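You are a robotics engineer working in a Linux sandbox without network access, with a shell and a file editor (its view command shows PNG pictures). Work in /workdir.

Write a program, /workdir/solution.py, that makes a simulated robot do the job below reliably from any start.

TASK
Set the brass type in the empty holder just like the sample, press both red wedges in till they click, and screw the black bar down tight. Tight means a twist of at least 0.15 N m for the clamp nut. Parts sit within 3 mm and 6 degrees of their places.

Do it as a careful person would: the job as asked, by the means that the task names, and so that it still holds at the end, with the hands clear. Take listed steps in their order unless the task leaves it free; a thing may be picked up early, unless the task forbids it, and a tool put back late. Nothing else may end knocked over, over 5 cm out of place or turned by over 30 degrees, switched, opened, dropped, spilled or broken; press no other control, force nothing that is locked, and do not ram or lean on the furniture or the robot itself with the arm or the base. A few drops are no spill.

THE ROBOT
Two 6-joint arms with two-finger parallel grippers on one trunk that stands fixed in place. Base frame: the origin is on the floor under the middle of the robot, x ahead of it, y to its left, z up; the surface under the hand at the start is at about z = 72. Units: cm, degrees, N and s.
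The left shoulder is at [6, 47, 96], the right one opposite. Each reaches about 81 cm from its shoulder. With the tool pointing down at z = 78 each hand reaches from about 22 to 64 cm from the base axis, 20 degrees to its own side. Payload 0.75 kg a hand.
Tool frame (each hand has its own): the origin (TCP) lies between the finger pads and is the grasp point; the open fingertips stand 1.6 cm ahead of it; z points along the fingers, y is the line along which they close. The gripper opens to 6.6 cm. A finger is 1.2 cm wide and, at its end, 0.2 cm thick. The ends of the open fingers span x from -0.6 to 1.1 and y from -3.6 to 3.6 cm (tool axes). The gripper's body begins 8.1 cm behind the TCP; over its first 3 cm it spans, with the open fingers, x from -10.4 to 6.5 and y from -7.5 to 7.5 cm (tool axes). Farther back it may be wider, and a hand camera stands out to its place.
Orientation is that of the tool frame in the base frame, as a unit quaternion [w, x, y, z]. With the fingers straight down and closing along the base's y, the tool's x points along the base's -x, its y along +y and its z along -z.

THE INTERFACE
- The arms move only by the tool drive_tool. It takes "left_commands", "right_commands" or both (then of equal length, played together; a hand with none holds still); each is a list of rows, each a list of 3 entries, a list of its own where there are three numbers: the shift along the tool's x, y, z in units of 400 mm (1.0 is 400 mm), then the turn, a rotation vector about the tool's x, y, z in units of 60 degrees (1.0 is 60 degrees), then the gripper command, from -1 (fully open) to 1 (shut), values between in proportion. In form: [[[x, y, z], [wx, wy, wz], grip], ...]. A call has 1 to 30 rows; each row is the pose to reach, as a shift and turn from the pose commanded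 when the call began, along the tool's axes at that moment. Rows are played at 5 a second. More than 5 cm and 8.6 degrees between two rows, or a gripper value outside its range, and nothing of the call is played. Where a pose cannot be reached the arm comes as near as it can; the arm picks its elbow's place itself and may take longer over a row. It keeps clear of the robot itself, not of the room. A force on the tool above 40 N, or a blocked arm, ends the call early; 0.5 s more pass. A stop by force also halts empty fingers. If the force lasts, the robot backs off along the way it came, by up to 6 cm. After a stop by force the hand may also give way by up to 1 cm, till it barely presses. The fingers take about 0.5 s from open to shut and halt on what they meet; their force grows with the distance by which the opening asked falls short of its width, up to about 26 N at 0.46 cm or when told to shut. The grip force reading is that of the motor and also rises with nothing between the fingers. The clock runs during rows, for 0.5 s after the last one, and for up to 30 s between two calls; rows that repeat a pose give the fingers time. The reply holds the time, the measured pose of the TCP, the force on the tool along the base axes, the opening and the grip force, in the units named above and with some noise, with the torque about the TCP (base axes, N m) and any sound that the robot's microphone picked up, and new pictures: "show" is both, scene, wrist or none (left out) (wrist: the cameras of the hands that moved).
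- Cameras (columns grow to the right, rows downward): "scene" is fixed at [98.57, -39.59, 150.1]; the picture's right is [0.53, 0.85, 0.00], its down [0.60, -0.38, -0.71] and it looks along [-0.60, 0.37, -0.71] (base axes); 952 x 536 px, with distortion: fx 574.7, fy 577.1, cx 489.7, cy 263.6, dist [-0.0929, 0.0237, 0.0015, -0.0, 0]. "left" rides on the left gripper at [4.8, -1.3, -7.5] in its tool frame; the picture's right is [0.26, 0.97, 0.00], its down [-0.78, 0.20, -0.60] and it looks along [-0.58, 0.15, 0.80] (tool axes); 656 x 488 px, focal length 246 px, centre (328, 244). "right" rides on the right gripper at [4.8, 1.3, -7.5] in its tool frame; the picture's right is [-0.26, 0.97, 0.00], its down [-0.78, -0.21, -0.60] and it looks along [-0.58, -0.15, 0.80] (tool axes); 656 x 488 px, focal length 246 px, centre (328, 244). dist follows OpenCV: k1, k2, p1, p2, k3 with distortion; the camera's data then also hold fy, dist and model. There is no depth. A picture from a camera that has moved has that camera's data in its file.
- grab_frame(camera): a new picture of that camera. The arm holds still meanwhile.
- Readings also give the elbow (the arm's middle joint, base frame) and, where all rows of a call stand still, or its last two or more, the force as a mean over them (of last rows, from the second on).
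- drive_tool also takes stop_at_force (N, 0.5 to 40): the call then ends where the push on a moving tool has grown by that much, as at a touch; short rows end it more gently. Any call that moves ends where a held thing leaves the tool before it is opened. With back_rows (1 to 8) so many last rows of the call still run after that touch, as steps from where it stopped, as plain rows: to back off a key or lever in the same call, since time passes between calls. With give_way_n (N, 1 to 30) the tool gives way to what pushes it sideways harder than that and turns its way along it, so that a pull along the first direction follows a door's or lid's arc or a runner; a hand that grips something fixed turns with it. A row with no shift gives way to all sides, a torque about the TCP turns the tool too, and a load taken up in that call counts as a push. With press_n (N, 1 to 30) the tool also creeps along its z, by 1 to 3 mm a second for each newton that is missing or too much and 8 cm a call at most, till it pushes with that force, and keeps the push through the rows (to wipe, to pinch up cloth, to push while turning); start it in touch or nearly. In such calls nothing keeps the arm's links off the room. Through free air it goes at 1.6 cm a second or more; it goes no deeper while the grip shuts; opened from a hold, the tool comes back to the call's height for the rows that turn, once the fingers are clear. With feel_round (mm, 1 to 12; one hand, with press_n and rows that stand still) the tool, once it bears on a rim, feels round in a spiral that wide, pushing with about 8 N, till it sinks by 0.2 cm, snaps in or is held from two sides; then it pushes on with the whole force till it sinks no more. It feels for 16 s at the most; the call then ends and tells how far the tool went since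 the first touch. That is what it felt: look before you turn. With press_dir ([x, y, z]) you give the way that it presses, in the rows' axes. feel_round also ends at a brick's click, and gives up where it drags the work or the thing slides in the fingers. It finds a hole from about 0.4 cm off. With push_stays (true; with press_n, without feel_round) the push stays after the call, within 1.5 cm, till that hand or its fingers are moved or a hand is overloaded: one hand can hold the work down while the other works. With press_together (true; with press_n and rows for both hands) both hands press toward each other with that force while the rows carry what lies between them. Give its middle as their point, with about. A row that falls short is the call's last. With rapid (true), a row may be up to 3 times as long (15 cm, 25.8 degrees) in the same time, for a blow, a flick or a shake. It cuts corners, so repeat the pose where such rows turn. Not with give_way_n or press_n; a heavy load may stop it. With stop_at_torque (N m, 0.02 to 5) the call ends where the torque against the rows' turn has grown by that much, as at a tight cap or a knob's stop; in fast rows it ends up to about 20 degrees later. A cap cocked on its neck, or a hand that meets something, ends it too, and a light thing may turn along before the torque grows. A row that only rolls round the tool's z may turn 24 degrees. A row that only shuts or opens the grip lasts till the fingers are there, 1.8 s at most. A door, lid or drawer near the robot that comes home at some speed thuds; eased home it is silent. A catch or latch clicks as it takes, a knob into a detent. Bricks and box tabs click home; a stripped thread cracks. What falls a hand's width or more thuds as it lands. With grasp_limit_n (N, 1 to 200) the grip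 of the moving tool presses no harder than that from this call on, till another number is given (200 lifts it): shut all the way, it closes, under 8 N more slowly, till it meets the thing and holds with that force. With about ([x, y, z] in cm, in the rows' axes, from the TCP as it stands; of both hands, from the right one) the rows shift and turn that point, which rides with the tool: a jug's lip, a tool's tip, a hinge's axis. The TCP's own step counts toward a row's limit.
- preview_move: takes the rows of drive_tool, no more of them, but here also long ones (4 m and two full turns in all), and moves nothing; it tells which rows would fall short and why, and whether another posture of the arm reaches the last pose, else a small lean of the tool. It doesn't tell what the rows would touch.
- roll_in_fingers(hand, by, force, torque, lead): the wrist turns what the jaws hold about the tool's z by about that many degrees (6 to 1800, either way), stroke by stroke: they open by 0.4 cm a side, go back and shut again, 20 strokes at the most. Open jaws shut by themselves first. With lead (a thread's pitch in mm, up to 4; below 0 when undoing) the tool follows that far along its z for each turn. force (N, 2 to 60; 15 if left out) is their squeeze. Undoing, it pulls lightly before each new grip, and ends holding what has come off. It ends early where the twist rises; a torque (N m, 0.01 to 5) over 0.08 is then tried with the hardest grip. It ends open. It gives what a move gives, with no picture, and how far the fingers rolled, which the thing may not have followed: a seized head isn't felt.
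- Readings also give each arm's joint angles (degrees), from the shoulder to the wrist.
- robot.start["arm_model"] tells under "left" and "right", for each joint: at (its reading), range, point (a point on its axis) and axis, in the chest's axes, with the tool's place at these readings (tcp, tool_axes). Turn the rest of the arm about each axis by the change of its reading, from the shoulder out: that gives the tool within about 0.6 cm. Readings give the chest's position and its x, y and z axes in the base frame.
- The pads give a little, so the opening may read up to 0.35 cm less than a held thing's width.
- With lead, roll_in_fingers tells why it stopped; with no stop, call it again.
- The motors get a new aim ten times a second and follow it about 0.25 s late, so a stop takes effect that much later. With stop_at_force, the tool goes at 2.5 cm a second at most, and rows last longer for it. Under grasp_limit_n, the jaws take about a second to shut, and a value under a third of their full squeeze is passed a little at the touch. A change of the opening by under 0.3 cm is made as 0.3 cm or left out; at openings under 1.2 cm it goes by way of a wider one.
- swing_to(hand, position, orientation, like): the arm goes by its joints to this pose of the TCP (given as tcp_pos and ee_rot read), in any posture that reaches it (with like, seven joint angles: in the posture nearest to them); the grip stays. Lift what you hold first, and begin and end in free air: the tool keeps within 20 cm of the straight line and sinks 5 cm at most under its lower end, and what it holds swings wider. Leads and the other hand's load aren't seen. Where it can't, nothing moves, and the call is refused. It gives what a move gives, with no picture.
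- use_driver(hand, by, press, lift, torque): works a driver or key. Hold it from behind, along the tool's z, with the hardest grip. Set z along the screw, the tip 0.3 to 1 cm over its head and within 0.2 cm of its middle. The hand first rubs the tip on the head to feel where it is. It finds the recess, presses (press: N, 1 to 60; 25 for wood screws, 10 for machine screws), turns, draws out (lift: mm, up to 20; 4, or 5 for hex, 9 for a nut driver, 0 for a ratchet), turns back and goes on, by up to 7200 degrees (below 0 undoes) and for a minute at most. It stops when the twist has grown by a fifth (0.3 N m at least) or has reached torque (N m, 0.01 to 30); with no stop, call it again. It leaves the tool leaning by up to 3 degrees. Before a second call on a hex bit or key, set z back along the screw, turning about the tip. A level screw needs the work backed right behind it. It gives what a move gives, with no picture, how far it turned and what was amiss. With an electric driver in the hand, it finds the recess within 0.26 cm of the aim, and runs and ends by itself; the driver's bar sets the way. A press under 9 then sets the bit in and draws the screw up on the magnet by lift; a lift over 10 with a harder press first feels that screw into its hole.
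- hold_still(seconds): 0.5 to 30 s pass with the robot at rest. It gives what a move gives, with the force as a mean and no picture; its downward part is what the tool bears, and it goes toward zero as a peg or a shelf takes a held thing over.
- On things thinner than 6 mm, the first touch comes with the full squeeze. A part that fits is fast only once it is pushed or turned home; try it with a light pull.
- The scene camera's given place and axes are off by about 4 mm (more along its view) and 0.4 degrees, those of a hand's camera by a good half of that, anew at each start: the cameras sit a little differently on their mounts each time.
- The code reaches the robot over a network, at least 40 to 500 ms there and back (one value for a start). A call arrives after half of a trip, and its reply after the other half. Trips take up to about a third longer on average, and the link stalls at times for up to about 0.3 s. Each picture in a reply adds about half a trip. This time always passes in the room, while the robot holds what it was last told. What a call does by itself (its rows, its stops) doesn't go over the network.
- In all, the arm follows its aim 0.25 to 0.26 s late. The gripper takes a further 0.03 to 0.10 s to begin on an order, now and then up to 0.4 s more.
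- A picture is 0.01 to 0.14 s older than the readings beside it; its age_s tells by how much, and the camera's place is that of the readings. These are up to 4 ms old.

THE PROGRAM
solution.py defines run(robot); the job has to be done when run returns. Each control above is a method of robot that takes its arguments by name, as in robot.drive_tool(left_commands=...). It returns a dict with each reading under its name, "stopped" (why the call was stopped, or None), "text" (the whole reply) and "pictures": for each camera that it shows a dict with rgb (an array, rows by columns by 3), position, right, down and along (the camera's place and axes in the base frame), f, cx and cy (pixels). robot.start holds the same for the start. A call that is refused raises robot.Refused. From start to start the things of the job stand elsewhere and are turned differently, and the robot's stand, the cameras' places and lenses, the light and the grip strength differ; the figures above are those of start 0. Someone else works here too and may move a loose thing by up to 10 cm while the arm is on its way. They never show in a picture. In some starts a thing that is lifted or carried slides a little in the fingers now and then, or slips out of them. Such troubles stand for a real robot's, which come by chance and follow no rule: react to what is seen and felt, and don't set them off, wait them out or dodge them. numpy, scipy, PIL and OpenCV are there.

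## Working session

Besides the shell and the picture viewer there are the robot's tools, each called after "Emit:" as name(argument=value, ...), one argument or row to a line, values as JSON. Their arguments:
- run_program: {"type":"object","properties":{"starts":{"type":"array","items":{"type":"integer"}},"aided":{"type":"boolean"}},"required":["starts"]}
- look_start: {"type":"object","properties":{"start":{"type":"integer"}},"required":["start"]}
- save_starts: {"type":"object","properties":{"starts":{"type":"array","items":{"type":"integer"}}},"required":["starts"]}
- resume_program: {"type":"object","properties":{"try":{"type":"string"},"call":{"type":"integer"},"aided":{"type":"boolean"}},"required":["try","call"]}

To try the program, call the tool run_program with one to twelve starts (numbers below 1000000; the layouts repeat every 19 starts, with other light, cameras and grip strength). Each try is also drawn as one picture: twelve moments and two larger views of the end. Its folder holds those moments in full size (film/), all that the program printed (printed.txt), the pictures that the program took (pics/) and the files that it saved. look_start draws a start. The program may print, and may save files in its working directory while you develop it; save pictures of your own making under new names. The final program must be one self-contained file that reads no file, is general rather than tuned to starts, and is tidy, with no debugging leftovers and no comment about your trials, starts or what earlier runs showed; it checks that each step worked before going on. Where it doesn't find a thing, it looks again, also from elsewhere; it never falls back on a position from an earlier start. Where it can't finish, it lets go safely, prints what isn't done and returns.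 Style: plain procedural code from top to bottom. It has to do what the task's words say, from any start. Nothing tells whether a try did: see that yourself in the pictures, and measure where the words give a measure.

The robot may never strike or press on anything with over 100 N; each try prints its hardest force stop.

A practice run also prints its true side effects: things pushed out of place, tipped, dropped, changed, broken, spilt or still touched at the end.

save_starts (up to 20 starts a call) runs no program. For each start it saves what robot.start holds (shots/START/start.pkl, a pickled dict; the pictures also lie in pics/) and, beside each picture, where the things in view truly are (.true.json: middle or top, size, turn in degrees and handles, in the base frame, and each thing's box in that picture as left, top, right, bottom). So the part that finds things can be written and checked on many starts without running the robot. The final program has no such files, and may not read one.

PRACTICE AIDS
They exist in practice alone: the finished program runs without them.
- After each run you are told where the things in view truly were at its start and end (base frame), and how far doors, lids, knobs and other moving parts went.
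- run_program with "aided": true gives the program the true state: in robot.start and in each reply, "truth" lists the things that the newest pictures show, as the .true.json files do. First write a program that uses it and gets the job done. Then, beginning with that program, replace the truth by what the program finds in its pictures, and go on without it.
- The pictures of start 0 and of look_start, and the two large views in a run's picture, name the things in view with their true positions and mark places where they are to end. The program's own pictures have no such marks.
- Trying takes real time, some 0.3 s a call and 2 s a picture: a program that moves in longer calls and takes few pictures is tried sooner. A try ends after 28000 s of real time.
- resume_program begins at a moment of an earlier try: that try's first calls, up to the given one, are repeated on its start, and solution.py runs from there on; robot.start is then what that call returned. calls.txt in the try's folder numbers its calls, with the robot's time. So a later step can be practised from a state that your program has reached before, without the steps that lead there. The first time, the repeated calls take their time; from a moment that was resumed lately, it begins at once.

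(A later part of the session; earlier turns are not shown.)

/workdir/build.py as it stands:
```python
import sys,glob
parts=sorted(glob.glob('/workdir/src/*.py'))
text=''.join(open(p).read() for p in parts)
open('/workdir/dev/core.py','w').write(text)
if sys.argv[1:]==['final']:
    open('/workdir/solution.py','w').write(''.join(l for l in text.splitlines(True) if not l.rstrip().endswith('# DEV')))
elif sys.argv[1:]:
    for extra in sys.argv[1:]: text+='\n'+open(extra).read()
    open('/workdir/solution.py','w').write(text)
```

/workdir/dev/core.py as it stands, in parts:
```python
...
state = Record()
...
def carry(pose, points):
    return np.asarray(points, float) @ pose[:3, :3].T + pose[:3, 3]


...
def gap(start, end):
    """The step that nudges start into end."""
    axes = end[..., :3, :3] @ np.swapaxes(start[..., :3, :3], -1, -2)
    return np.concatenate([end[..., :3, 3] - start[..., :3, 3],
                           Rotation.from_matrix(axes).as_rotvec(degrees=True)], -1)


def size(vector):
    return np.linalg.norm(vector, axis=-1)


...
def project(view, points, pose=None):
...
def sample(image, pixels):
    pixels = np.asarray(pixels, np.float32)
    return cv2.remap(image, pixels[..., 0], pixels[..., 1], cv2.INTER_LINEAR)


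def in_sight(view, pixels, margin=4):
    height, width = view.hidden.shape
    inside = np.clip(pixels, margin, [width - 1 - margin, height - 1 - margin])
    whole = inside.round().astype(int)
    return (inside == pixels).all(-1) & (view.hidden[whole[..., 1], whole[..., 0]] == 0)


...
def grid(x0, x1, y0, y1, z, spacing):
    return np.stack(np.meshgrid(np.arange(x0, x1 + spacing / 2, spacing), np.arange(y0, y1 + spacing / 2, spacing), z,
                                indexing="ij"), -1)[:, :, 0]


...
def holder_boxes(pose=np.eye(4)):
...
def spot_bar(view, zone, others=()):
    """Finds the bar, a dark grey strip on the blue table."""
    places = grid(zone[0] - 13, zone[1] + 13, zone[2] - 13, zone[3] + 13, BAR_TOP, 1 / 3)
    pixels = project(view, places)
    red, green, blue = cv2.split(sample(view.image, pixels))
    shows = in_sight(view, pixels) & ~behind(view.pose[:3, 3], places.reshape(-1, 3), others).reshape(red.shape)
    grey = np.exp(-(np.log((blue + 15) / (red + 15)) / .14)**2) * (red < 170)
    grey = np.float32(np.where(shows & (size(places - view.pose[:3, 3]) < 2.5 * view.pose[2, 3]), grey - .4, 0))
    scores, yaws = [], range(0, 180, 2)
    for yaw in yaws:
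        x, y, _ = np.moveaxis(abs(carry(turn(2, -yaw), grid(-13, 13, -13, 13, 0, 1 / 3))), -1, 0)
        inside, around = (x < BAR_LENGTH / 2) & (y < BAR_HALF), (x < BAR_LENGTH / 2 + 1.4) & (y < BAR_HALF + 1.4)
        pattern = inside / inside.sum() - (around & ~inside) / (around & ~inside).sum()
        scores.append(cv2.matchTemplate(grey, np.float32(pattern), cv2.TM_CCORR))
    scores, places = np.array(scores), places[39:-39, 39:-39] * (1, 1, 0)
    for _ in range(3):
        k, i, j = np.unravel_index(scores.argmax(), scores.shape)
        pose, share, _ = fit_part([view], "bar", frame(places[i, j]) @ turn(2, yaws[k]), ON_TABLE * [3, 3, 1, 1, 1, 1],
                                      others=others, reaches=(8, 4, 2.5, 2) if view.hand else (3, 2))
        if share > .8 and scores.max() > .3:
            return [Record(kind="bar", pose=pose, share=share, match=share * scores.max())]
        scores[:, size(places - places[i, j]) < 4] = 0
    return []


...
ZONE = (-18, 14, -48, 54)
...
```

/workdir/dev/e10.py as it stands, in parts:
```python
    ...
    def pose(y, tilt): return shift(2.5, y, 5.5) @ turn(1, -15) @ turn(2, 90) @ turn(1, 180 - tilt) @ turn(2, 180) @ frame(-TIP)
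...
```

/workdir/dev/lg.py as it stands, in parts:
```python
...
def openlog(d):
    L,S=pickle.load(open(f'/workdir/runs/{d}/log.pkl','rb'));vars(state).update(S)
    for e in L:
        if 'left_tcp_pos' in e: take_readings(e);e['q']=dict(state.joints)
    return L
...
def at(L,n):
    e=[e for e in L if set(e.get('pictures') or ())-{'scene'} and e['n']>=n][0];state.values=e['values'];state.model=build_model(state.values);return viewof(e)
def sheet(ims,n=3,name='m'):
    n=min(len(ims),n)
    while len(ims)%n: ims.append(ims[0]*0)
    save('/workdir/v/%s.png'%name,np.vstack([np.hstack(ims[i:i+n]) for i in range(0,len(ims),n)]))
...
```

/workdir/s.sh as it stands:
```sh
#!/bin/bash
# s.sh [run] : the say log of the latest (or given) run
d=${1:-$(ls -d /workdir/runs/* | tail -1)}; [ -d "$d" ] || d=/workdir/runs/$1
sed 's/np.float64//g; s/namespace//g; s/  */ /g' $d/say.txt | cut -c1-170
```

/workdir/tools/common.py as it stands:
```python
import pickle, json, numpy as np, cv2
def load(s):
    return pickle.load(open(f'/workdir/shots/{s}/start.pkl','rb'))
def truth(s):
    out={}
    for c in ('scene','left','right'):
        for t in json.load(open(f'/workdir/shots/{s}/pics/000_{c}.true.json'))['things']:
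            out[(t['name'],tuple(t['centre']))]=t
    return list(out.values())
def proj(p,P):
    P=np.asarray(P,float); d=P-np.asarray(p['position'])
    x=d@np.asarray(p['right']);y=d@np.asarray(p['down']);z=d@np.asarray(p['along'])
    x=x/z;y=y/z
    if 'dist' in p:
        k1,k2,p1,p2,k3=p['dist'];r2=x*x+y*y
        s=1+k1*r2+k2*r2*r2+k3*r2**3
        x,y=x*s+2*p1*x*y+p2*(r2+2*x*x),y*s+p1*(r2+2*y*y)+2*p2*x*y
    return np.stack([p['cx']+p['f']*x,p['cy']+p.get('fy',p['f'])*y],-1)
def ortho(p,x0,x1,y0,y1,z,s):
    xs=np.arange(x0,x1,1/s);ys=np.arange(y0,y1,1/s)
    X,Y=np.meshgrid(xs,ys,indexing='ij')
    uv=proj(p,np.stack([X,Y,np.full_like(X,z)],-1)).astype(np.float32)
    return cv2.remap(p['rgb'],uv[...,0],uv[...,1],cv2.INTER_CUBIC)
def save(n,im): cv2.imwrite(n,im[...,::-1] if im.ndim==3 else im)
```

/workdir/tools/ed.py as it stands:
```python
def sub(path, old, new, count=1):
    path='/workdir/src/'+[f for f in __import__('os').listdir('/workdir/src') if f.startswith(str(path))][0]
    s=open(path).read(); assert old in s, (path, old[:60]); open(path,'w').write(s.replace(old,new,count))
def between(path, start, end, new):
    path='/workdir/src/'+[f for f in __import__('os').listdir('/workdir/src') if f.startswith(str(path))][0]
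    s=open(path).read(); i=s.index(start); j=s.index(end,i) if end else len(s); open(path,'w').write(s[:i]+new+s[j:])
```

```bash
cd /workdir; cat src/80* src/90* src/95*
```

```text
# ---------------------------------------------------------------- the rows of type

def read_sample():
    """The places of all types in the holder, row by row, as the sample shows them."""
    points = carry(state.sample, np.vstack([grid(x, x, -7, 6, FLOOR + GLYPH_TOP, 1)[0] for x in (-ROW_X, ROW_X)]))
    x, y = state.sample[:2, 3]
    weights, letters = np.ones(len(points)), []
    for _ in range(8):
        view, shown = look(points, weights, 19)
        weights *= 1 - .7 * shown
        for find in spot_faces(view, list(GLYPHS), FLOOR, (x - 7, x + 7, y - 11, y + 11)):
            find.place = carry(inverse(state.sample), find.pose[:3, 3])
            same = [old for old in letters if size(old.place - find.place) < 1.2]
            if abs(abs(find.place[0]) - ROW_X) < 1.2 and all(old.match < find.match for old in same):
                letters = [old for old in letters if size(old.place - find.place) >= 1.2] + [find]
        slots, whole = [], True
        for row_x in (ROW_X, -ROW_X):
            row = sorted((find for find in letters if find.place[0] * row_x > 0), key=lambda find: find.place[1])
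            widths = np.array([WIDTH[find.kind] for find in row])
            places = np.cumsum(widths) - widths / 2 - CHANNEL_END
            whole &= abs(2 * CHANNEL_END - widths.sum() - WIDTH["wedge"]) < .6 and all(find.match > .8 for find in row)
            whole = whole and np.ptp(places - [find.place[1] for find in row]) < .45
            slots += [Record(kind=find.kind, x=row_x, y=place, part=None,
                             yaw=90 * np.sign((inverse(state.sample) @ find.pose)[1, 0])) for find, place in zip(row, places)]
        if whole:
            return slots
    raise Trouble("the sample could not be read")


def leaning(slot, lean, y, inward=0., lift=0., yaw=None):
    """A type's pose in its channel, tipped over one edge of its foot, which lies by the wall."""
    side = np.sign(lean) or 1
    edge = shift(slot.x + side * (CHANNEL_HALF - .06 - FOOT_TOP * np.sin(np.radians(abs(lean))) - inward), y, FLOOR + lift)
    return edge @ turn(1, lean) @ shift(-side * FOOT_HALF) @ turn(2, slot.yaw if yaw is None else yaw)


def slim_obstacles(x):
    """The obstacles, with the types in one row shortened: fingers may brush along these."""
    return [(pose, half - (0, .2 * (abs(pose[0, 3] - x) < .5 and pose[2, 3] > RIM), 0)) for pose, half in obstacles()]


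def row_slack(x):
    """How far the last type in a row stands short of its place."""
    slots = [slot for slot in state.slots if slot.x == x and slot.part]
    return max(slots[-1].part.pose[1, 3] - slots[-1].y, 0) if slots else 0.


def ways_into_row(slot, hand, tools, widths):
    """Ways to bring a type into its row, and what each costs with each grasp.

    Held across the row, a type is slid home in the hand. Otherwise it is let go short of its place.
    """
    boxes, across, along = obstacles(), abs(tools[:, 1, 1]) > .95, abs(tools[:, 0, 1]) > .95
    free = slot.y + row_slack(slot.x)
    room = CHANNEL_END - .15 - free - WIDTH[slot.kind] / 2
    ways, costs = [], []
    for yaw, lean, ahead in itertools.product((slot.yaw, -slot.yaw)[:1 + (slot.kind == "flower")], (-16, -24, 16), (.6, 1.3)):
        start = free + min(ahead, room)
        entry = pose_costs(hand, leaning(slot, lean, start, .6, .3, yaw) @ tools, widths, boxes) + ahead
        for rest, short in itertools.product(np.sign(lean) * np.array([0, 5, 9]), (0, start - slot.y)):
            some = np.flatnonzero(np.isfinite(entry) & (across | (short > 0)))
            last = leaning(slot, rest, slot.y + short, yaw=yaw) @ tools[some]
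            cost = np.full(len(tools), np.inf)
            cost[some] = entry[some] / 2 + abs(rest) / 8 + 3 * (short > 0) + 5 * along[some] + (
                pose_costs(hand, last, widths[some] + .5, boxes, 0) if short else pose_costs(hand, last, widths[some], slim_obstacles(slot.x), 0)) / 2
            ways.append(Record(yaw=yaw, lean=lean, start=start, rest=rest, short=short))
            costs.append(cost)
    return ways, np.array(costs)


def choose_way(part, ways_for, first_pose):
    """Carries a part over the start of its best way, looks how it is held, and chooses the way anew."""
    ways, costs = ways_for(part.hand, part.grasp[None], np.array([part.width]))
    way = ways[costs.argmin()]
    hover(part.hand, first_pose(way) @ part.grasp)
    see_in_hand(part, over_holder=True)
    ways, costs = ways_for(part.hand, part.grasp[None], np.array([part.width]))
    say('way', costs.argmin(), way if isinstance(way, Record) else gap(np.eye(4), ways[costs.argmin()]), float(costs.min()))  # DEV
    return ways[costs.argmin()] if np.isfinite(costs.min()) else way


def inspect_type(slot, part, hand):
    """Makes sure that a type stands flat in its channel, the right way round, and notes where."""
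    y, yaw = part.pose[1, 3], 90 * np.sign(part.pose[1, 0])
    seats = [leaning(slot, 0, y + step, .06, yaw=yaw) for step in (0, .5, -.5, 1., 1.6)]
    mishaps = [leaning(slot, lean, y + step, .3, yaw=yaw) for lean in (-14, 14) for step in (0, .6)]
    mishaps += [seats[0] @ turn(2, 180)] * (part.kind not in ("flower", "S")) + [shift(x, 0, RIM - FLOOR) @ seats[0] for x in (-.4, .4)]
    part.placed = inspect(part, hand, seats, (.06, .4, .03, .5, .5, 1.2), mishaps)
    slot.part = part if part.placed else None
    if not part.placed:
        raise Trouble("the " + part.kind + " does not stand flat in its row")
    part.pose = leaning(slot, 0, part.pose[1, 3], yaw=yaw)


def check_rows():
    """Looks whether the types that were set still stand in their rows; any that does not is to be set anew."""
    slots = [slot for slot in state.slots if slot.part]
    for _ in range(2):
        if slots:
            view = look(np.array([carry(slot.part.pose, (0, 0, GLYPH_TOP)) for slot in slots]), np.ones(len(slots)), 19)[0]
            sight_holder(view, (0, 0, RIM))
            for find in spot_faces(view, list(GLYPHS), FLOOR, (-6, 6, -10, 10)):
                slots = [slot for slot in slots if slot.kind != find.kind or size(middle(slot.part) - middle(find)) > .5]
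    say('rows in doubt', *[slot.kind for slot in slots])  # DEV
    for slot in slots:
        inspect_type(slot, slot.part, look(middle(slot.part)[None], np.ones(1), 16)[0].hand)


def fill_rows(count):
    """Makes sure that the first so many places are filled."""
    if state.rows_in_doubt:
        check_rows()
    state.rows_in_doubt = True
    for slot in state.slots[:count]:
        if not slot.part or slot is state.slots[count - 1]:
            set_type(slot)
    state.rows_in_doubt = False


def set_type(slot):
    ways_for = functools.partial(ways_into_row, slot)
    if not slot.part:
        part = fetch(slot.kind, lambda *grasp: ways_for(*grasp)[1].min(0))
        hand = part.hand
        way = choose_way(part, ways_for, lambda way: leaning(slot, way.lean, way.start, .6, .35, way.yaw))
        side = np.sign(way.lean)
        entry = leaning(slot, way.lean, way.start, .6, .35, way.yaw) @ part.grasp
        move(hand, [shift(z=2.) @ entry, entry])
        poses = [leaning(slot, way.lean, way.start, 0, .3, way.yaw), leaning(slot, way.lean, way.start, yaw=way.yaw),
                 leaning(slot, way.rest, way.start, yaw=way.yaw)]
        move(hand, [pose @ part.grasp for pose in poses], 4., [(2 * side, 0, 0), (2 * side, 0, -3), (side, 0, -3)])
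        say('down', gap(poses[-1], tool_now(hand) @ inverse(part.grasp)), state.opening[hand], state.joints[hand][1])  # DEV
        last = leaning(slot, way.rest, slot.y + way.short, yaw=way.yaw)
        if not way.short:
            move(hand, [last @ part.grasp] * 2, 4., [(0, 0, 0), (0, -4, -1)], rest=2)
            say('slid', gap(last, tool_now(hand) @ inverse(part.grasp)))  # DEV
        move(hand, [tool_now(hand)], 4., [(0, 0, -.5) if way.short else (0, -1, -.5)], rest=0)
        let_go(part, .6 if way.short else PLAY)
        part.pose = leaning(slot, 0, part.pose[1, 3], yaw=way.yaw)
        rise(hand)
        inspect_type(slot, part, hand)
    for _ in range(2):
        if row_slack(slot.x) > .35:
            hand = shove(slot.part, -90, row_slack(slot.x), 2.)
            if hand:
                inspect_type(slot, slot.part, hand)
    for other in state.slots:
        if other.part and other.x == slot.x:
            other.part.pose[1, 3] = min(other.part.pose[1, 3], other.y + row_slack(slot.x))


# ---------------------------------------------------------------- the wedges

WEDGE_Y = CHANNEL_END - .84


def ways_for_wedge(x, hand, tools, widths):
    """Poses in which a wedge, held across the row, is let go in its gap, and what each costs with each grasp."""
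    boxes = obstacles() + [box(shift(x, WEDGE_Y - 1, FLOOR), (-1.5, -2, 1), (1.5, .15, BODY_TOP))]
    ways, costs, across = [], [], np.flatnonzero(abs(tools[:, 1, 1]) > .95)
    for yaw, lean in itertools.product((-90, 90), range(0, -31, -6)):
        ways.append(shift(x - WEDGE_HALF + lean / 200, WEDGE_Y, FLOOR + .2) @ turn(1, lean) @ shift(WEDGE_HALF) @ turn(2, yaw))
        costs.append(np.full(len(tools), np.inf))
        costs[-1][across] = abs(lean) / 6 + pose_costs(hand, ways[-1] @ tools[across], widths[across] + .4, boxes, 0)
    return ways, np.array(costs)


def set_wedge(x):
    """Packs a row with a wedge, stands the wedge in the gap behind it and presses it home."""
    ways_for = functools.partial(ways_for_wedge, x)
    part = fetch("wedge", lambda *grasp: ways_for(*grasp)[1].min(0))
    hand, aside = part.hand, shift(y=.4 + row_slack(x), z=.8)
    way = choose_way(part, ways_for, lambda way: aside @ way)
    move(hand, [shift(z=2.) @ aside @ way @ part.grasp, aside @ way @ part.grasp])
    move(hand, [shift(y=-.2, z=.8) @ way @ part.grasp] * 2, 3., [(0, 0, 0), (0, -3, 0)], rest=2)
    say('packed', gap(way, tool_now(hand) @ inverse(part.grasp)))  # DEV
    touch = np.clip(gap(way, tool_now(hand) @ inverse(part.grasp))[1], -.3, .1)
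    for back in (.15, .35, -.05, .5):
        tool = shift(y=touch + back) @ way @ part.grasp
        move(hand, [shift(z=.8) @ tool, tool], 3.)
        if gap(tool, tool_now(hand))[2] < .35:
            break
    settle(hand, tool, (.09, .2, .15, 9), inverse(part.grasp)[:3, 3], tries=8)
    move(hand, [tool_now(hand)], 3., [(0, 0, -2)])
    say('lowered', back, gap(way, tool_now(hand) @ inverse(part.grasp)))  # DEV
    set_jaws(hand, part.width - .1, 2)
    let_go(part, .6)
    part.pose = seat = shift(x, WEDGE_Y, FLOOR) @ turn(2, 90 * np.sign(way[1, 0]))
    rise(hand)
    mishaps = [nudged(seat, (0, y, z, lean, 0, 0)) @ flip for flip in (np.eye(4), UPSIDE_DOWN)
               for y, z, lean in ((0, 0, 0), (.5, .6, 18), (.4, .6, 0), (-.2, .3, -18))]
    for _ in range(2):
        top = carry(part.pose, (0, 0, WEDGE_TOP))
        hand, part.placed = press(part, top, (3, 7, 11, 15, 18, 20, 20, 22, 22, 25, 25, 28), ((x, WEDGE_Y, 0) - top) * (1, 1, 0))
        if part.placed or not inspect(part, hand, [seat], (.2, .1, .08, 2, 2, 2), mishaps):
            break
    if not part.placed:
        part.up = np.zeros(3)
        raise Trouble("the wedge did not click")
    part.pose = seat
    for slot in state.slots:
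        if slot.x == x:
            slot.part.pose[1, 3] = slot.y


# ---------------------------------------------------------------- the bar and its nuts

BAR_SEAT, NUT_SEAT, THREAD_START, PITCH = RIM, RIM + BAR_TOP + .06, 3.48, .1
TIGHT = .2


def ways_onto_studs(kind, y, hand, tools, widths):
    """Poses of the bar or a nut on the tips of the studs, and what each costs with each grasp.

    The part may swing between the jaws, most of all a bar that they hold a little askew; the arm needs room for that.
    """
    ways = shift(0, y, STUD_TOP) @ turn(2, np.arange(90, 450, 180 if kind == "bar" else 15))
    lowered = shift(z=-1.2) @ ways[:, None] @ tools
    swung = sum(pose_costs(hand, lowered @ frame(TIP) @ turn(1, swing) @ frame(-TIP), widths, [], 0).clip(0, 6) for swing in (-5, 5))
    askew = 1.5 * (abs(abs(tools[:, 1, 1]) - .35) < .25) * (kind == "bar")
    return ways, pose_costs(hand, lowered, widths + .8, obstacles(), .05) + sight_costs(hand, lowered) + swung / 2 + askew


def slip_onto_studs(kind, y):
    """Lowers the bar or a nut, with a little slope, till a hole has gone onto a stud, and lets it go."""
    ways_for = functools.partial(ways_onto_studs, kind, y)
    part = fetch(kind, lambda *grasp: ways_for(*grasp)[1].min(0))
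    hand, goal = part.hand, choose_way(part, ways_for, lambda way: way)
    holes = np.array([(-STUD_Y, 0, 0), (STUD_Y, 0, 0)] if kind == "bar" else [(0, 0, 0)])
    first = holes[carry(inverse(part.grasp @ MOUNT[hand]), holes)[:, 1].argmin()]
    sloped = goal @ frame(first) @ turn(1, 2.2 * np.sign(first[0])) @ frame(-first)
    say('first', carry(goal, first), 'askew', np.degrees(np.arcsin(abs(part.grasp[1, 1]))), joints_for(hand, sloped @ part.grasp))  # DEV
    for _ in range(8):
        move(hand, [shift(z=.6) @ sloped @ part.grasp], 6.)
        for height, tries in ((.4, 4), (.2, 2), (0, 2), (-.2, 1), (-.45, 1), (-.7, 1)):
            settle(hand, shift(z=height) @ sloped @ part.grasp, (.06, .06, .12, .6), carry(inverse(part.grasp), first), tries)
        see_in_hand(part, over_holder=True)
        miss = carry(part.pose, holes) - carry(goal, holes)
        say('holes', *miss)  # DEV
        on = (miss[:, 2] < -.35) & (size(miss[:, :2]) < .3)
        if on.all():
            move(hand, [shift(z=THREAD_START - part.pose[2, 3]) @ tool_now(hand)] * 2, 3., [(0, 0, 0), (0, 0, -4)], rest=2)
        if on.any():
            ease(hand)
            let_go(part, .8)
            rise(hand)
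            return part
    raise Trouble("the " + kind + " did not go onto the studs")


def set_bar():
    """Lays the bar over the studs. An end that stays on top of its stud is pushed across till it drops."""
    part = slip_onto_studs("bar", 0)
    part.pose = seat = shift(z=BAR_SEAT) @ turn(2, 90 * np.sign(part.pose[1, 0]))
    mishaps = [shift(z=z) @ seat @ turn(1, slope) for z, slope in ((.8, 0), (1.6, 0), (2.6, 0), (.8, -4), (.8, 4), (1.4, -7), (1.4, 7))]
    for tries_left in range(6, -1, -1):
        hand = look(grid(0, 0, -STUD_Y, STUD_Y, 3, 2)[0], np.ones(11), 18)[0].hand
        part.placed = inspect(part, hand, [seat], (.06, .06, .08, .3, .3, .3), mishaps)
        if part.placed:
            part.pose = seat
            return
        high_end = carry(part.pose, (STUD_Y * np.sign(part.pose[2, 0]), 0, 0))
        say('high end', high_end)  # DEV
        if missing() or abs(part.pose[:2, 3]).max() > .8 or not tries_left:
            break
        if high_end[2] < STUD_TOP - .5:
            press(part, high_end * (1, .83, 1) + (0, 0, BAR_TOP), (4, 8))
        elif not shove(part, 180 * (high_end[0] > .05), abs(high_end[0]) + .4):
            break
    raise Trouble("the bar does not lie on its seat")


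def plan_stroke(nut):
    """A hand, and its poses along the longest turn that it can give a nut whose underside is at z = 0."""
    best, boxes, y = (0, None, None), obstacles(nut), nut.pose[1, 3]
    for hand, tilt in itertools.product(HANDS, np.arange(-45, 46, 7.5)):
        tools = shift(0, y, .5) @ turn(2, -np.arange(0, 540, 7.5)) @ turn(1, 180 + tilt) @ frame(-TIP)
        low, high = (shift(z=level) @ tools for level in (NUT_SEAT, STUD_TOP))
        costs = np.maximum(*(pose_costs(hand, poses, 2 * NUT_RADIUS + 1, boxes, 0.) for poses in (low, high)))
        costs[1:][abs(np.diff(joints_for(hand, low), axis=0)).max(1) > 20] = np.inf
        for first, count in itertools.product(range(48), range(4, 22)):
            score = count / (count + 12) / (1 + costs[first:first + count + 1].max() / 6)
            if score > best[0]:
                best = (score, hand, tools[first:first + count + 1])
    if not best[0]:
        raise Trouble("no hand can turn the nut")
    return best[1:]


def screw_nut(y):
    nut = next((part for part in state.parts if part.kind == "nut" and part.placed and part.pose[1, 3] == y), None)
    if not nut:
        nut = slip_onto_studs("nut", y)
        nut.placed, nut.pose = True, shift(0, y, THREAD_START)
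    hand, stroke = plan_stroke(nut)
    say('stroke', hand, len(stroke), np.degrees(np.arccos(-stroke[0, 2, 2])))  # DEV
    state.asked[hand] = FULL_OPENING
    hover(hand, shift(z=nut.pose[2, 3]) @ stroke[0])
    sight_holder(snap(hand), nut.pose[:3, 3])
    stops, turned = 0, 0.
    while stops < 2 and turned < 4500:
        tools = shift(z=nut.pose[2, 3]) @ stroke
        state.asked[hand] = 2 * NUT_RADIUS + 1
        reached = size(gap(tools, tool_now(hand))[:, 3:]).argmin()
        move(hand, list(tools[reached::-1]) if turned else [shift(z=2.) @ tools[0], tools[0]], 12.)
        settle(hand, tools[0], (.25, .25, .2, 9), tries=6)
        set_jaws(hand, 0)
        if abs(state.opening[hand] - 2 * NUT_RADIUS + .1) > .35:
            set_jaws(hand, 2 * NUT_RADIUS + 1)
            raise Trouble("the fingers missed the nut")
        angles = 7.5 * np.arange(len(tools))
        whole = move(hand, list(shift(z=-PITCH * angles[1:] / 360) @ tools[1:]), 12., stop_at_torque=TIGHT)
        angle = max(angles[size(gap(tools, tool_now(hand))[:, 3:]).argmin()], 1.)
        say('turned', angle, turned, whole, state.opening[hand], carry(tool_now(hand), TIP), felt(hand)[1])  # DEV
        turned, stops = turned + angle, 0 if whole else stops + 1 if angle < 50 else 1
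        nut.pose[2, 3] = max(nut.pose[2, 3] - PITCH * angle / 360, NUT_SEAT)
        set_jaws(hand, 2 * NUT_RADIUS + 1, 2)
    rise(hand)
    if stops < 2 or nut.pose[2, 3] > NUT_SEAT + .25:
        raise Trouble("the nut is not down tight")


# ---------------------------------------------------------------- the job

def get_bearings(robot):
    """Finds the holder and the sample, and takes the first measure of the arms' errors."""
    begin(robot)
    state.parts, state.slots, state.wanted, state.rows_in_doubt = [], [], Counter(), False
    state.random, state.last_seen, state.last_pose = np.random.default_rng(0), None, np.eye(4)
    _, state.sample = spot_holder(state.scene, np.eye(4), True)
    state.sample_boxes = [box(state.sample, (-5.3, -12.6, 0), (5.3, 12.6, 1.9)),
                          box(state.sample, (-4.1, -11.8, 0), (4.1, 11.8, 4.6))]
    for hand in HANDS:
        sight_camera(make_view(robot.start["pictures"][hand], hand), ((22, 0), (5, 0), (3, 3)))
    calibrate()
    reset_aims()


def find_everything():
    state.slots = state.slots or read_sample()
    state.wanted = Counter([slot.kind for slot in state.slots] + ["wedge", "wedge", "bar", "nut", "nut"])
    survey()


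def make_room():
    """Moves parts away from the holder that the fingers could not get at once the rows are filled."""
    rows = [solid for slot in state.slots for solid in part_boxes(slot.kind, leaning(slot, 0, slot.y))]

    def hemmed_in(part):
        if part.kind == "bar" or beside_holder(part) > 8:
            return False
        return taking_costs(part, grasps(part.kind), boxes=obstacles(part) + rows).min() > max(
            3, taking_costs(part, grasps(part.kind)).min().clip(None, 9) + .5)

    for _ in range(10):
        plans = [(plan_grasp(part, lambda hand, tools, widths: np.zeros(len(tools)), direct=False), part)
                 for part in state.parts if hemmed_in(part)]
        plan, part = min(plans, key=lambda pair: pair[0].cost, default=(None, None))
        if not plan or not np.isfinite(plan.cost):
            return
        if take(part, plan):
            put_down(part, plan.stop)


def attempt(step, *arguments):
    """Does a step; where it goes wrong, frees the hands, finds what was lost and tries again."""
    for tries_left in range(5, -1, -1):
        try:
            if tries_left < 5:
                free_hands()
                survey(state.last_seen)
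            return step(*arguments)
        except (Trouble, state.robot.Refused) as trouble:
            say('TROUBLE', str(trouble)[:150])  # DEV
            if not tries_left or "not to be found" in str(trouble):
                raise


def job_steps():
    yield "finding the parts", find_everything
    yield "making room", make_room
    for count, slot in enumerate(state.slots, 1):
        yield "setting the " + slot.kind, functools.partial(fill_rows, count)
    for x in (ROW_X, -ROW_X):
        yield "pressing a wedge in", functools.partial(set_wedge, x)
    yield "laying the bar on", set_bar
    for y in (-STUD_Y, STUD_Y):
        yield "screwing a nut down", functools.partial(screw_nut, y)


def clear_hands():
    free_hands()
    for hand in HANDS:
        travel(hand, PARKED)


def run(robot):
    get_bearings(robot)
    steps = job_steps()
    for name, step in steps:
        try:
            attempt(step)
        except (Trouble, robot.Refused) as trouble:
            print(f"Not done: {name} ({trouble}), and what follows it:", ", ".join(name for name, _ in steps))
    try:
        attempt(clear_hands)
    except (Trouble, robot.Refused) as trouble:
        print(f"Not done: taking the hands clear ({trouble})")
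```

```bash
cd /workdir; cat dev/harness.py dev/full.py dev/drops.py dev/lg.py; ls runs/035_start13; ./s.sh 035_start13 | head -40
```

```text
# ================= dev harness
import pickle, time, traceback, os, sys
LOG = []
class Spy:
    def __init__(self, robot):
        self.r = robot; self.start = robot.start; self.Refused = robot.Refused; self.n = 0; self.tag = ''
    def __getattr__(self, name):
        def call(**kw):
            r = getattr(self.r, name)(**kw); self.n += 1
            e = {k: v for k, v in r.items() if k != 'pictures'}
            e['pictures'] = {c: {k: (cv2.imencode('.png', v, [cv2.IMWRITE_PNG_COMPRESSION, 1])[1] if k == 'rgb' else v) for k, v in p.items()} for c, p in (r.get('pictures') or {}).items()}
            e.update(name=name, n=self.n, tag=self.tag, kw={k: v for k, v in kw.items() if not k.endswith('commands')},
                     moved=[k[:-9] for k in kw if k.endswith('commands')], rows=max([len(v) for k, v in kw.items() if k.endswith('commands')] + [0]),
                     aim0=dict(state.aim), values=state.values.copy(), load=dict(state.load), asked=dict(state.asked))
            if LOG: LOG[-1]['aim'] = dict(state.aim)
            LOG.append(e); return r
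        return call
def say(*a):
    with open('say.txt', 'a') as f: print('%4d %6.1f' % (state.robot.n, state.reply['clock']), *[np.round(x, 2) if isinstance(x, (np.ndarray, float)) else x for x in a], file=f)
def dump():
    if LOG: LOG[-1]['aim'] = dict(state.aim)
    keep = {k: v for k, v in vars(state).items() if k not in ('robot',)}
    pickle.dump((LOG, keep), open('log.pkl', 'wb'))
def checkpoint(name):
    keep = {k: v for k, v in vars(state).items() if k not in ('robot',)}
    pickle.dump(keep, open('cp_%s.pkl' % name, 'wb')); say('checkpoint', name)
def restore(robot, path):
    vars(state).update(pickle.load(open(path, 'rb'))); state.robot = robot; take_readings(robot.start)
job_run = run
def run(robot):
    np.set_printoptions(linewidth=200, suppress=True)
    try: main(Spy(robot))
    except Exception:
        print(traceback.format_exc()[-900:])
    finally: dump()
def truth_of(name):
    r = state.robot.grab_frame(camera='scene')
    return [(t['centre'], t['yaw'], t['tilt']) for t in r.get('truth', []) if name in t['name']]
def heard():
    t = state.reply['text']; return t[t.index('heard'):][:40].split('\n')[0] if 'heard' in t else ''
def rel(name):
    r = state.robot.grab_frame(camera='scene')
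    return ' '.join('%s y%d t%d' % (t['centre'], t['yaw'], t['tilt']) for t in r.get('truth', []) if name in t['name'])
def felt(hand):
    r = state.reply; return np.array(r.get(hand + '_mean force', r[hand + '_ft_force'])), np.array(r[hand + '_wrist_torque'])
def whole(robot, first=0, last=99):
    """runs steps first..last with checkpoints"""
    for i, (name, step) in enumerate(job_steps()):
        if first <= i <= last:
            checkpoint('s%d' % i); say('STEP', i, name); t0 = time.process_time()
            try: attempt(step)
            except (Trouble, robot.Refused) as t:
                print('FAILED', i, name, t); break
            say('cpu', time.process_time() - t0)
    checkpoint('end'); attempt(clear_hands); print('clock', state.reply['clock'])
def main(robot):
    state.robot = robot
    get_bearings(robot)
    whole(robot)
DROP = dict(count=0, done=set(), rng=None)
def drop_now(hand, why):
    part = held_by(hand); set_jaws(hand, 5., 3); set_jaws(hand, 0., 3)
    inv = inverse(nudged(state.site, state.values[:6])); r = state.robot.grab_frame(camera='scene')
    name = {'wedge': 'wedge', 'nut': 'nut', 'bar': 'bar', 'flower': 'flower'}.get(part.kind, 'r %s type' % part.kind.lower())
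    say('DROP', why, part.kind, carry(tool_now(hand), TIP), *['%s y%d t%d' % (carry(inv, t['centre']).round(1), t['yaw'], t['tilt']) for t in r.get('truth', []) if name in t['name']])
    raise Trouble('dropped')
def wants(kind, chance):
    key = (kind, sum(p.placed for p in state.parts))
    if key in DROP['done']: return False
    if DROP['rng'].uniform() < chance: DROP['done'].add(key); return True
    return False
plain_travel, plain_see = travel, see_in_hand
def travel(hand, goal):
    part = held_by(hand)
    if part and goal is not PARKED and wants(part.kind, CHANCE / 3):
        t = DROP['rng'].uniform(.2, 1); plain_travel(hand, state.joints[hand] * (1 - t) + goal * t - [0, 4 * t * (1 - t) * 3, 0, 0, 0, 0]); drop_now(hand, 'travel')
    plain_travel(hand, goal)
def see_in_hand(part, over_holder=False):
    if over_holder and wants(part.kind, CHANCE * 2 / 3):
        if part.kind not in ('bar', 'nut'): move(part.hand, [shift(z=-DROP['rng'].uniform(0, 3) * (part.kind != 'wedge')) @ tool_now(part.hand)])
        drop_now(part.hand, 'holder')
    plain_see(part, over_holder)
CHANCE = .4
def main(robot):
    state.robot = robot
    get_bearings(robot)
    DROP['rng'] = np.random.default_rng(int(abs(robot.start['left_tcp_pos'][0] * 1000 + state.site[1, 3] * 100)))
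    whole(robot, 0, 15)
import sys,pickle,time; sys.path[:0]=['/workdir/dev','/workdir/tools']
from core import *; import core
from common import save
np.set_printoptions(linewidth=200,suppress=True,precision=2)
def openlog(d):
    L,S=pickle.load(open(f'/workdir/runs/{d}/log.pkl','rb'));vars(state).update(S)
    for e in L:
        if 'left_tcp_pos' in e: take_readings(e);e['q']=dict(state.joints)
    return L
def viewof(e,h=None,model=True):
    h=h or [c for c in e['pictures'] if c!='scene'][0];p=dict(e['pictures'][h]);p['rgb']=cv2.imdecode(p['rgb'],1)
    if h=='scene':
        v=make_view(p);v.pose=state.model.scene;return v
    take_readings(e);state.load=dict(e['load']);return make_view(p,h)
def overlay(v,kind,poses,c,half=50,k=4):
    x0,y0=np.clip(np.round(c).astype(int)-half,0,np.array(v.image.shape[1::-1])-2*half)
    im=cv2.resize(v.image[y0:y0+2*half,x0:x0+2*half],None,fx=k,fy=k,interpolation=cv2.INTER_CUBIC).clip(0,255).astype(np.uint8)
    for pose,col in zip(poses,[(0,255,0),(0,255,255),(255,255,0),(255,0,255)]):
        e=part_edges(kind,carry(inverse(pose),v.pose[:3,3]))
        for p in project(v,carry(pose,e[:,:3])): cv2.circle(im,tuple(((p-[x0,y0]+.5)*k).astype(int)),1,col,-1)
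    return im
def at(L,n):
    e=[e for e in L if set(e.get('pictures') or ())-{'scene'} and e['n']>=n][0];state.values=e['values'];state.model=build_model(state.values);return viewof(e)
def sheet(ims,n=3,name='m'):
    n=min(len(ims),n)
    while len(ims)%n: ims.append(ims[0]*0)
    save('/workdir/v/%s.png'%name,np.vstack([np.hstack(ims[i:i+n]) for i in range(0,len(ims),n)]))
def cp(run,name): return pickle.load(open(f'/workdir/runs/{run}/cp_{name}.pkl','rb'))
calls.txt
cp_end.pkl
cp_s0.pkl
film
film.png
log.pkl
pics
printed.txt
say.txt
solution.py
 2 2.5 checkpoint s0
 2 2.5 STEP 0 finding the parts
 7 14.1 missing K E P S flower W A R M wedge bar nut
 9 17.2 missing K E P S flower W A R M wedge bar
 11 21.4 missing K E P S flower W A R M wedge bar
 14 29.8 missing E flower A R bar
 16 34.7 missing E flower R bar
 18 39.2 missing flower R bar
 21 49.5 missing flower R bar
 23 55.4 missing flower R bar
 26 67.2 missing flower R bar
 28 71.2 missing bar
 31 80.1 missing bar
 33 84.7 missing bar
 35 89.6 missing bar
 38 98.6 missing bar
 40 103.6 missing bar
 43 112.5 missing bar
 45 116.6 missing bar
 47 123.6 missing bar
 49 129.2 missing bar
 52 140.5 missing bar
 54 145.0 missing bar
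 57 156.8 missing bar
 59 161.7 missing bar
 62 173.7 missing bar
 64 179.2 TROUBLE not to be found: bar
 64 179.2 checkpoint end
```

```bash
cd /workdir; python build.py; cat > dev/t50.py <<'E'
from lg import *
L=openlog('035_start13')
es=[e for e in L if set(e.get('pictures') or ())-{'scene'}]
ims=[]
for e in es:
    v=at(L,e['n'])
    p=project(v,np.array([[-6,-32,1.]]))
    if in_sight(v,p)[0] and size(v.pose[:3,3]-(-6,-32,1))<45:
        print(e['n'],v.hand,v.pose[:3,3],p); ims.append(v.image.astype(np.uint8))
sheet(ims[:4],2)
E
cd dev; python t50.py
```

```text
9 right [ -6.12 -21.6   23.95] [[178.56 111.65]]
31 right [-15.71 -23.57  24.8 ] [[221.02 166.11]]
33 right [ -3.13 -25.88  24.45] [[177.96  19.59]]
```

View /workdir/v/m.png

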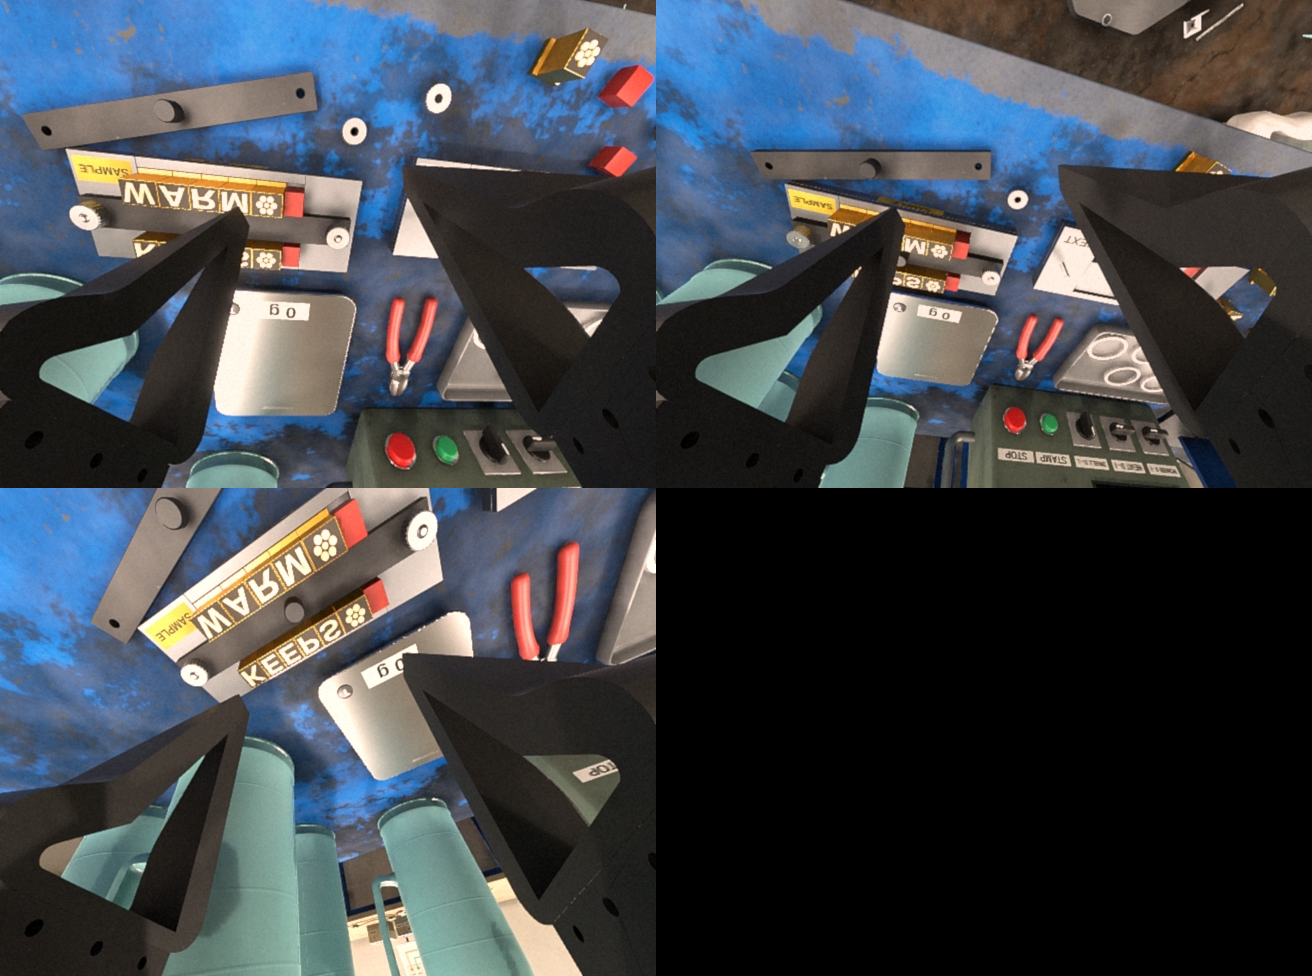

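```bash
cd /workdir; cat > dev/t50.py <<'E'
from lg import *
L=openlog('035_start13')
orig=core.fit_part
def fp(*a,**k):
    r=orig(*a,**k); print('  fit',gap(np.eye(4),a[2]),gap(np.eye(4),r[0]),r[1:]); return r
core.fit_part=fp
for n in (9,31):
    v=at(L,n); fixed=holder_boxes()+state.sample_boxes
    print(spot_bar(v,ZONE,fixed))
    print(sample(v.image,project(v,np.array([[[-8,-30,1.],[-8,-25,1.],[-8,-36,1],[-12,-30,0]]]))))
E
cd dev; python t50.py
```

```text
  fit [-15.33  -5.33   0.     0.     0.    92.  ] [-15.44  -5.22   0.     0.01  -0.    91.28] (np.float64(0.17647058823529413), 0.6861121035334043)
  fit [-15.67  -1.33   0.     0.     0.    92.  ] [-15.57  -1.11  -0.    -0.01   0.    91.19] (np.float64(0.24630541871921183), 0.6159174974254812)
  fit [-15.33  -9.33   0.     0.     0.    92.  ] [-15.42  -9.7   -0.    -0.     0.    91.22] (np.float64(0.1926605504587156), 0.5416942493279967)
[]
[[[ 82.19  97.75 128.69]
  [135.19 121.88 112.06]
  [ 92.55 144.16 213.18]
  [ 73.87 144.56 221.03]]]
  fit [-16. -17.   0.   0.   0.  90.] [-16.04 -17.42  -0.     0.01  -0.    89.97] (np.float64(0.3643410852713178), 0.24733906305606582)
  fit [-16. -13.   0.   0.   0.  90.] [-16.04 -13.58  -0.     0.    -0.    89.99] (np.float64(0.3875968992248062), 0.24267122415487283)
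  fit [-16.  -9.   0.   0.   0.  90.] [-16.05  -9.2    0.     0.01   0.    90.05] (np.float64(0.3584905660377358), 0.3475631454152141)
[]
[[[ 48.82  50.81  58.69]
  [116.39 104.05  97.49]
  [ 62.56 129.5  201.33]
  [ 66.43 138.54 212.94]]]
```

```bash
cd /workdir/tools; python - <<'E'
from ed import *
sub(50,"""    grey = np.exp(-(np.log((blue + 15) / (red + 15)) / .14)**2) * (red < 170)
""","""    blueness = np.log((blue + 15) / (red + 15))
    grey = np.exp(-((blueness - blueness.clip(-.2, 0)) / .14)**2) * (red < 170)
""")
sub(50,"    for _ in range(3):\n        k, i, j","    for _ in range(6):\n        k, i, j")
sub(50,"""                                      others=others, reaches=(8, 4, 2.5, 2) if view.hand else (3, 2))""","""                                  others=others, reaches=(8, 4, 2.5, 2))""")
sub(50,"size(places - places[i, j]) < 4] = 0","size(places - places[i, j]) < 5] = 0")
E
cd ..; python build.py; cat > dev/t51.py <<'E'
from lg import *
import glob,os
for d in sorted(glob.glob('/workdir/runs/03[2-5]*')):
    d=os.path.basename(d)
    if not os.path.exists(f'/workdir/runs/{d}/cp_s0.pkl'): continue
    L=openlog(d); fixed=holder_boxes()+state.sample_boxes
    out=[];found=[]
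    vs=[at(L,e['n']) for e in L if set(e.get('pictures') or ())-{'scene'} and e['n']<30]
    res=[spot_bar(v,ZONE,fixed) for v in vs]
    good=[r[0] for r in res if r]
    if not good: print(d,'NONE'); continue
    b=max(good,key=lambda f:f.match)
    for v,r in zip(vs,res):
        s=in_sight(v,project(v,carry(b.pose,grid(-11,11,0,0,1,1)[:,0]))).mean()
        if r or s>.9: out.append('%.1f:%s'%(s,'-' if not r else '%.2f'%r[0].match+('' if size(r[0].pose[:3,3]-b.pose[:3,3])<.7 else 'X')))
    print(d,gap(np.eye(4),b.pose)[[0,1,5]],*out)
E
cd dev; time python t51.py
```

```text
032_start0 [ -8.9  -33.15  92.85] 1.0:- 1.0:0.74
032_start1 [ -5.93 -30.28  87.49] 0.9:0.59 0.8:0.64 0.4:0.41
032_start14 NONE
032_start16 [ -9.76 -26.4   90.77] 0.8:0.68
032_start4 [ -3.93 -34.89  88.78] 0.6:0.35 0.7:0.44 1.0:0.68
032_start5 NONE
032_start6 NONE
032_start9 [ -7.02 -28.7   95.71] 1.0:0.71
035_start1 [ -6.02 -30.42  87.53] 1.0:0.86
035_start13 [ -5.98 -32.42 104.36] 1.0:0.88 0.4:0.43
035_start14 [-11.9  -26.38  78.1 ] 0.8:0.58
035_start2 [ -8.56 -29.92  92.18] 1.0:- 1.0:0.84
035_start5 NONE
035_start7 [ -9.77 -18.94 110.58] 1.0:0.81
real	0m44.970s
user	0m44.318s
sys	0m0.385s
```

```bash
cd /workdir; for s in 1 7 2 5 14; do echo == $s; ./s.sh 035_start$s | grep "DROP\|stray\|TROUBLE\|STEP\|loose" | cut -c1-150 | tail -14; done
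```

```text
== 1
 2 3.3 STEP 0 finding the parts
 20 48.7 STEP 1 making room
 20 48.7 STEP 2 setting the K
 35 85.7 STEP 3 setting the E
 46 114.8 DROP holder E [ 2.68 -3. 7.39] [ 2.6 -3.1 3.3] y-91 t19 [-4.8 13.9 1.7] y-177 t0
 46 114.8 TROUBLE dropped
 57 142.4 stray E [ 3.75 -3.5 2. ] 0.26 [ 2.98 -5.51 1.15 -24.7 84.72 132.68]
 67 178.1 stray E [ 2.78 -3.42 3. ] 0.29 [ 2.26 -3.98 4.47 8.64 -176.54 -12.4 ]
 89 257.4 stray E [ 2.78 -3.42 3. ] 0.34 [ 1.14 -3.87 2.69 -7.37 99.24 -5.05]
 101 311.4 stray E [ 2.75 -0.5 2. ] 0.27 [ 1.82 -3.39 3.27 -4.57 134.83 113.91]
 120 386.7 stray E [ 3.25 -3.75 2. ] 0.23 [ 0.43 -3.96 5.1 127.63 125.85 0.53]
 142 470.6 stray E [ 2.78 -3.42 3. ] 0.34 [ 3.06 -4.52 0.56 10.92 -33.84 86.99]
 149 501.6 TROUBLE not to be found: E
== 7
 66 142.4 stray E [3. 3.25 2. ] 0.57 [ 1.42 3.46 2.55 72.33 50.68 60.15]
 96 215.5 STEP 4 setting the E
 120 266.5 DROP holder E [ 2.69 -1.31 8.13] [ 2.3 -3.4 2.9] y-90 t0 [-7.5 5. 0.9] y58 t90
 120 266.5 TROUBLE dropped
 131 292.1 stray E [-7.25 3.75 2. ] 0.21 [ -2.82 3.51 3.48 -84.11 -113.2 34.75]
 141 326.0 stray E [-7. 3.5 2. ] 0.12 [ -5.43 4.93 2.16 150.43 19.48 29.28]
 148 356.7 stray E [ 2.83 -1.66 3. ] 0.0 [ 1.9 -5.42 0.6 -110.82 6.65 -4.18]
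 168 418.4 stray E [-6.5 3.75 2. ] 0.22 [ -4.13 5.14 4.74 9.56 -149.93 71. ]
 174 440.4 stray E [ 2.83 -1.66 3. ] 0.2 [ 1.71 -3.57 3.4 -15.24 122.74 121.38]
 196 513.8 stray E [ 2.83 -1.66 3. ] 0.19 [ 1.94 -3.2 2.19 9.7 -34.65 -175.37]
 204 543.7 stray E [ -1. -38. 2.] 0.51 [ 0.72 -39.18 0.87 116.44 -3.3 -123.74]
 213 577.4 stray E [-7. 4.25 2. ] 0.22 [ -4.7 2.04 5.64 -62.6 71.19 82.61]
 231 642.0 stray E [ 2.83 -1.66 3. ] 0.15 [ 0.3 0.29 6.37 53.84 -95.6 -40.5 ]
 237 668.2 TROUBLE not to be found: E
== 2
 258 778.3 stray E [-1.72 -0.24 3. ] 0.19 [-1.87 -0.31 5.57 34.34 88.59 33.23]
 273 825.1 stray E [-10.25 -2.75 2. ] 0.62 [ -4.88 -6.27 3.7 58.62 50.08 -14.53]
 280 848.4 TROUBLE the fingers missed the E
 291 871.8 stray E [-10.25 -3.5 2. ] 0.28 [ -3.42 -6.06 4.41 -127.84 5.52 11.35]
 301 907.1 stray E [-4.08 -7.55 3. ] 0.17 [ -1.81 -8.94 3.43 3.51 164.13 -31.69]
 315 958.3 stray E [-10.25 -1.25 2. ] 0.21 [ -4.85 -2.15 5.82 1.71 165.45 -17.41]
 329 1008.8 stray E [-10.25 -1.25 2. ] 0.64 [ -0.08 1.2 1.15 -167. -0.29 66.79]
 335 1034.5 stray E [-4.08 -7.55 3. ] 0.25 [ -1.96 -5.98 4.29 -118.96 -115.23 24.83]
 343 1062.6 stray E [-10.25 -4.5 2. ] 0.29 [ -4.35 -5.69 5.65 2.9 167.59 -44.45]
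 365 1141.1 stray E [-4.08 -7.55 3. ] 0.51 [ 0.19 -5.57 1.87 -0.18 -178.93 5.76]
 373 1173.0 stray E [-10.75 -4.5 2. ] 0.31 [ -3.74 -10.04 1.87 -3.25 135.65 117.65]
 393 1246.4 stray E [-4.08 -7.55 3. ] 0.22 [ -3.04 -7.54 3.44 -121.63 116.91 -36.27]
 407 1300.0 stray E [-10.25 -2.5 2. ] 0.32 [ -15.03 -0.32 4.56 -7.43 -141.18 -20.52]
 407 1300.0 TROUBLE not to be found: E
== 5
 85 179.9 STEP 4 setting the E
 95 198.5 DROP holder E [ 2.73 -0.6 7.41] [ 2. -3.7 2.9] y-90 t0 [-3.3 -4.1 2.6] y180 t98
 95 198.5 TROUBLE dropped
 106 224.5 stray E [-2. -5. 2.] 0.62 [ -3.66 -5.67 2.69 -100.96 -43.6 -78.44]
 114 252.1 TROUBLE the fingers missed the E
 125 276.1 stray E [-2.25 -4. 2. ] 0.62 [ -3.7 -5.54 2.67 -39. 93.48 52.34]
 134 305.4 TROUBLE the fingers missed the E
 146 339.7 stray E [-2.25 -4.25 2. ] 0.21 [ -3.25 -4.76 3.86 157.4 81.96 27.66]
 158 383.6 stray E [-2.87 -4.25 3. ] 0.71 [ -3.75 -5.57 2.67 -38.73 93.83 51.82]
 167 411.9 TROUBLE the fingers missed the E
 179 445.0 stray E [-3. -4. 2.] 0.58 [ -3.66 -5.51 2.65 -39.53 93.12 52.45]
 189 478.0 TROUBLE the fingers missed the E
 201 506.3 stray E [-2.5 -4. 2. ] 0.53 [ -3.63 -5.53 2.61 -39.73 93.05 52.25]
 212 539.4 TROUBLE the fingers missed the E
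== 14
 359 707.6 stray K [-12.9 7.98 3. ] 0.44 [ -17.67 5.79 8.9 -1.46 -170.1 -39.91]
 379 766.2 stray K [-13.5 11. 2. ] 0.43 [ -8.02 16.91 5.85 137.49 -75.41 -62.42]
 385 786.4 stray K [-12.9 7.98 3. ] 0.41 [-12.58 9.94 1.11 24.1 -86.84 10.14]
 403 838.7 TROUBLE the fingers missed the K
 415 866.0 stray K [-12.25 14. 2. ] 0.21 [ -9.68 13.38 1.41 -76.18 70.94 -78.01]
 425 895.5 stray K [-12.75 12.5 2. ] 0.22 [-10.31 13.79 2.37 173.31 -20.44 8.74]
 431 916.3 stray K [-12.99 7.14 2.03] 0.1 [-12. 12.74 2.87 -83.65 -63.65 49.42]
 451 974.5 stray K [-12.99 7.14 2.03] 0.22 [ -14.69 3.27 1.44 -34.01 106.63 -101.95]
 467 1025.4 stray K [-12.75 14. 2. ] 0.19 [-10.37 13.72 1.96 158.68 -20.72 -2.39]
 479 1069.2 stray K [-12.99 7.14 2.03] 0.18 [-19.47 4.5 6.89 -3.03 163.56 62.92]
 489 1103.3 stray K [-12.25 14.25 2. ] 0.27 [-10.36 13.78 2.03 166.89 -20.37 -5.99]
 501 1146.2 stray K [-15.5 3. 2. ] 0.14 [-21.46 -1.46 4.27 64.65 151.41 44.92]
 513 1193.2 stray K [-12.99 7.14 2.03] 0.21 [ -11.49 12.74 3.79 -114.41 118.63 -7.48]
 520 1221.6 TROUBLE not to be found: K
```

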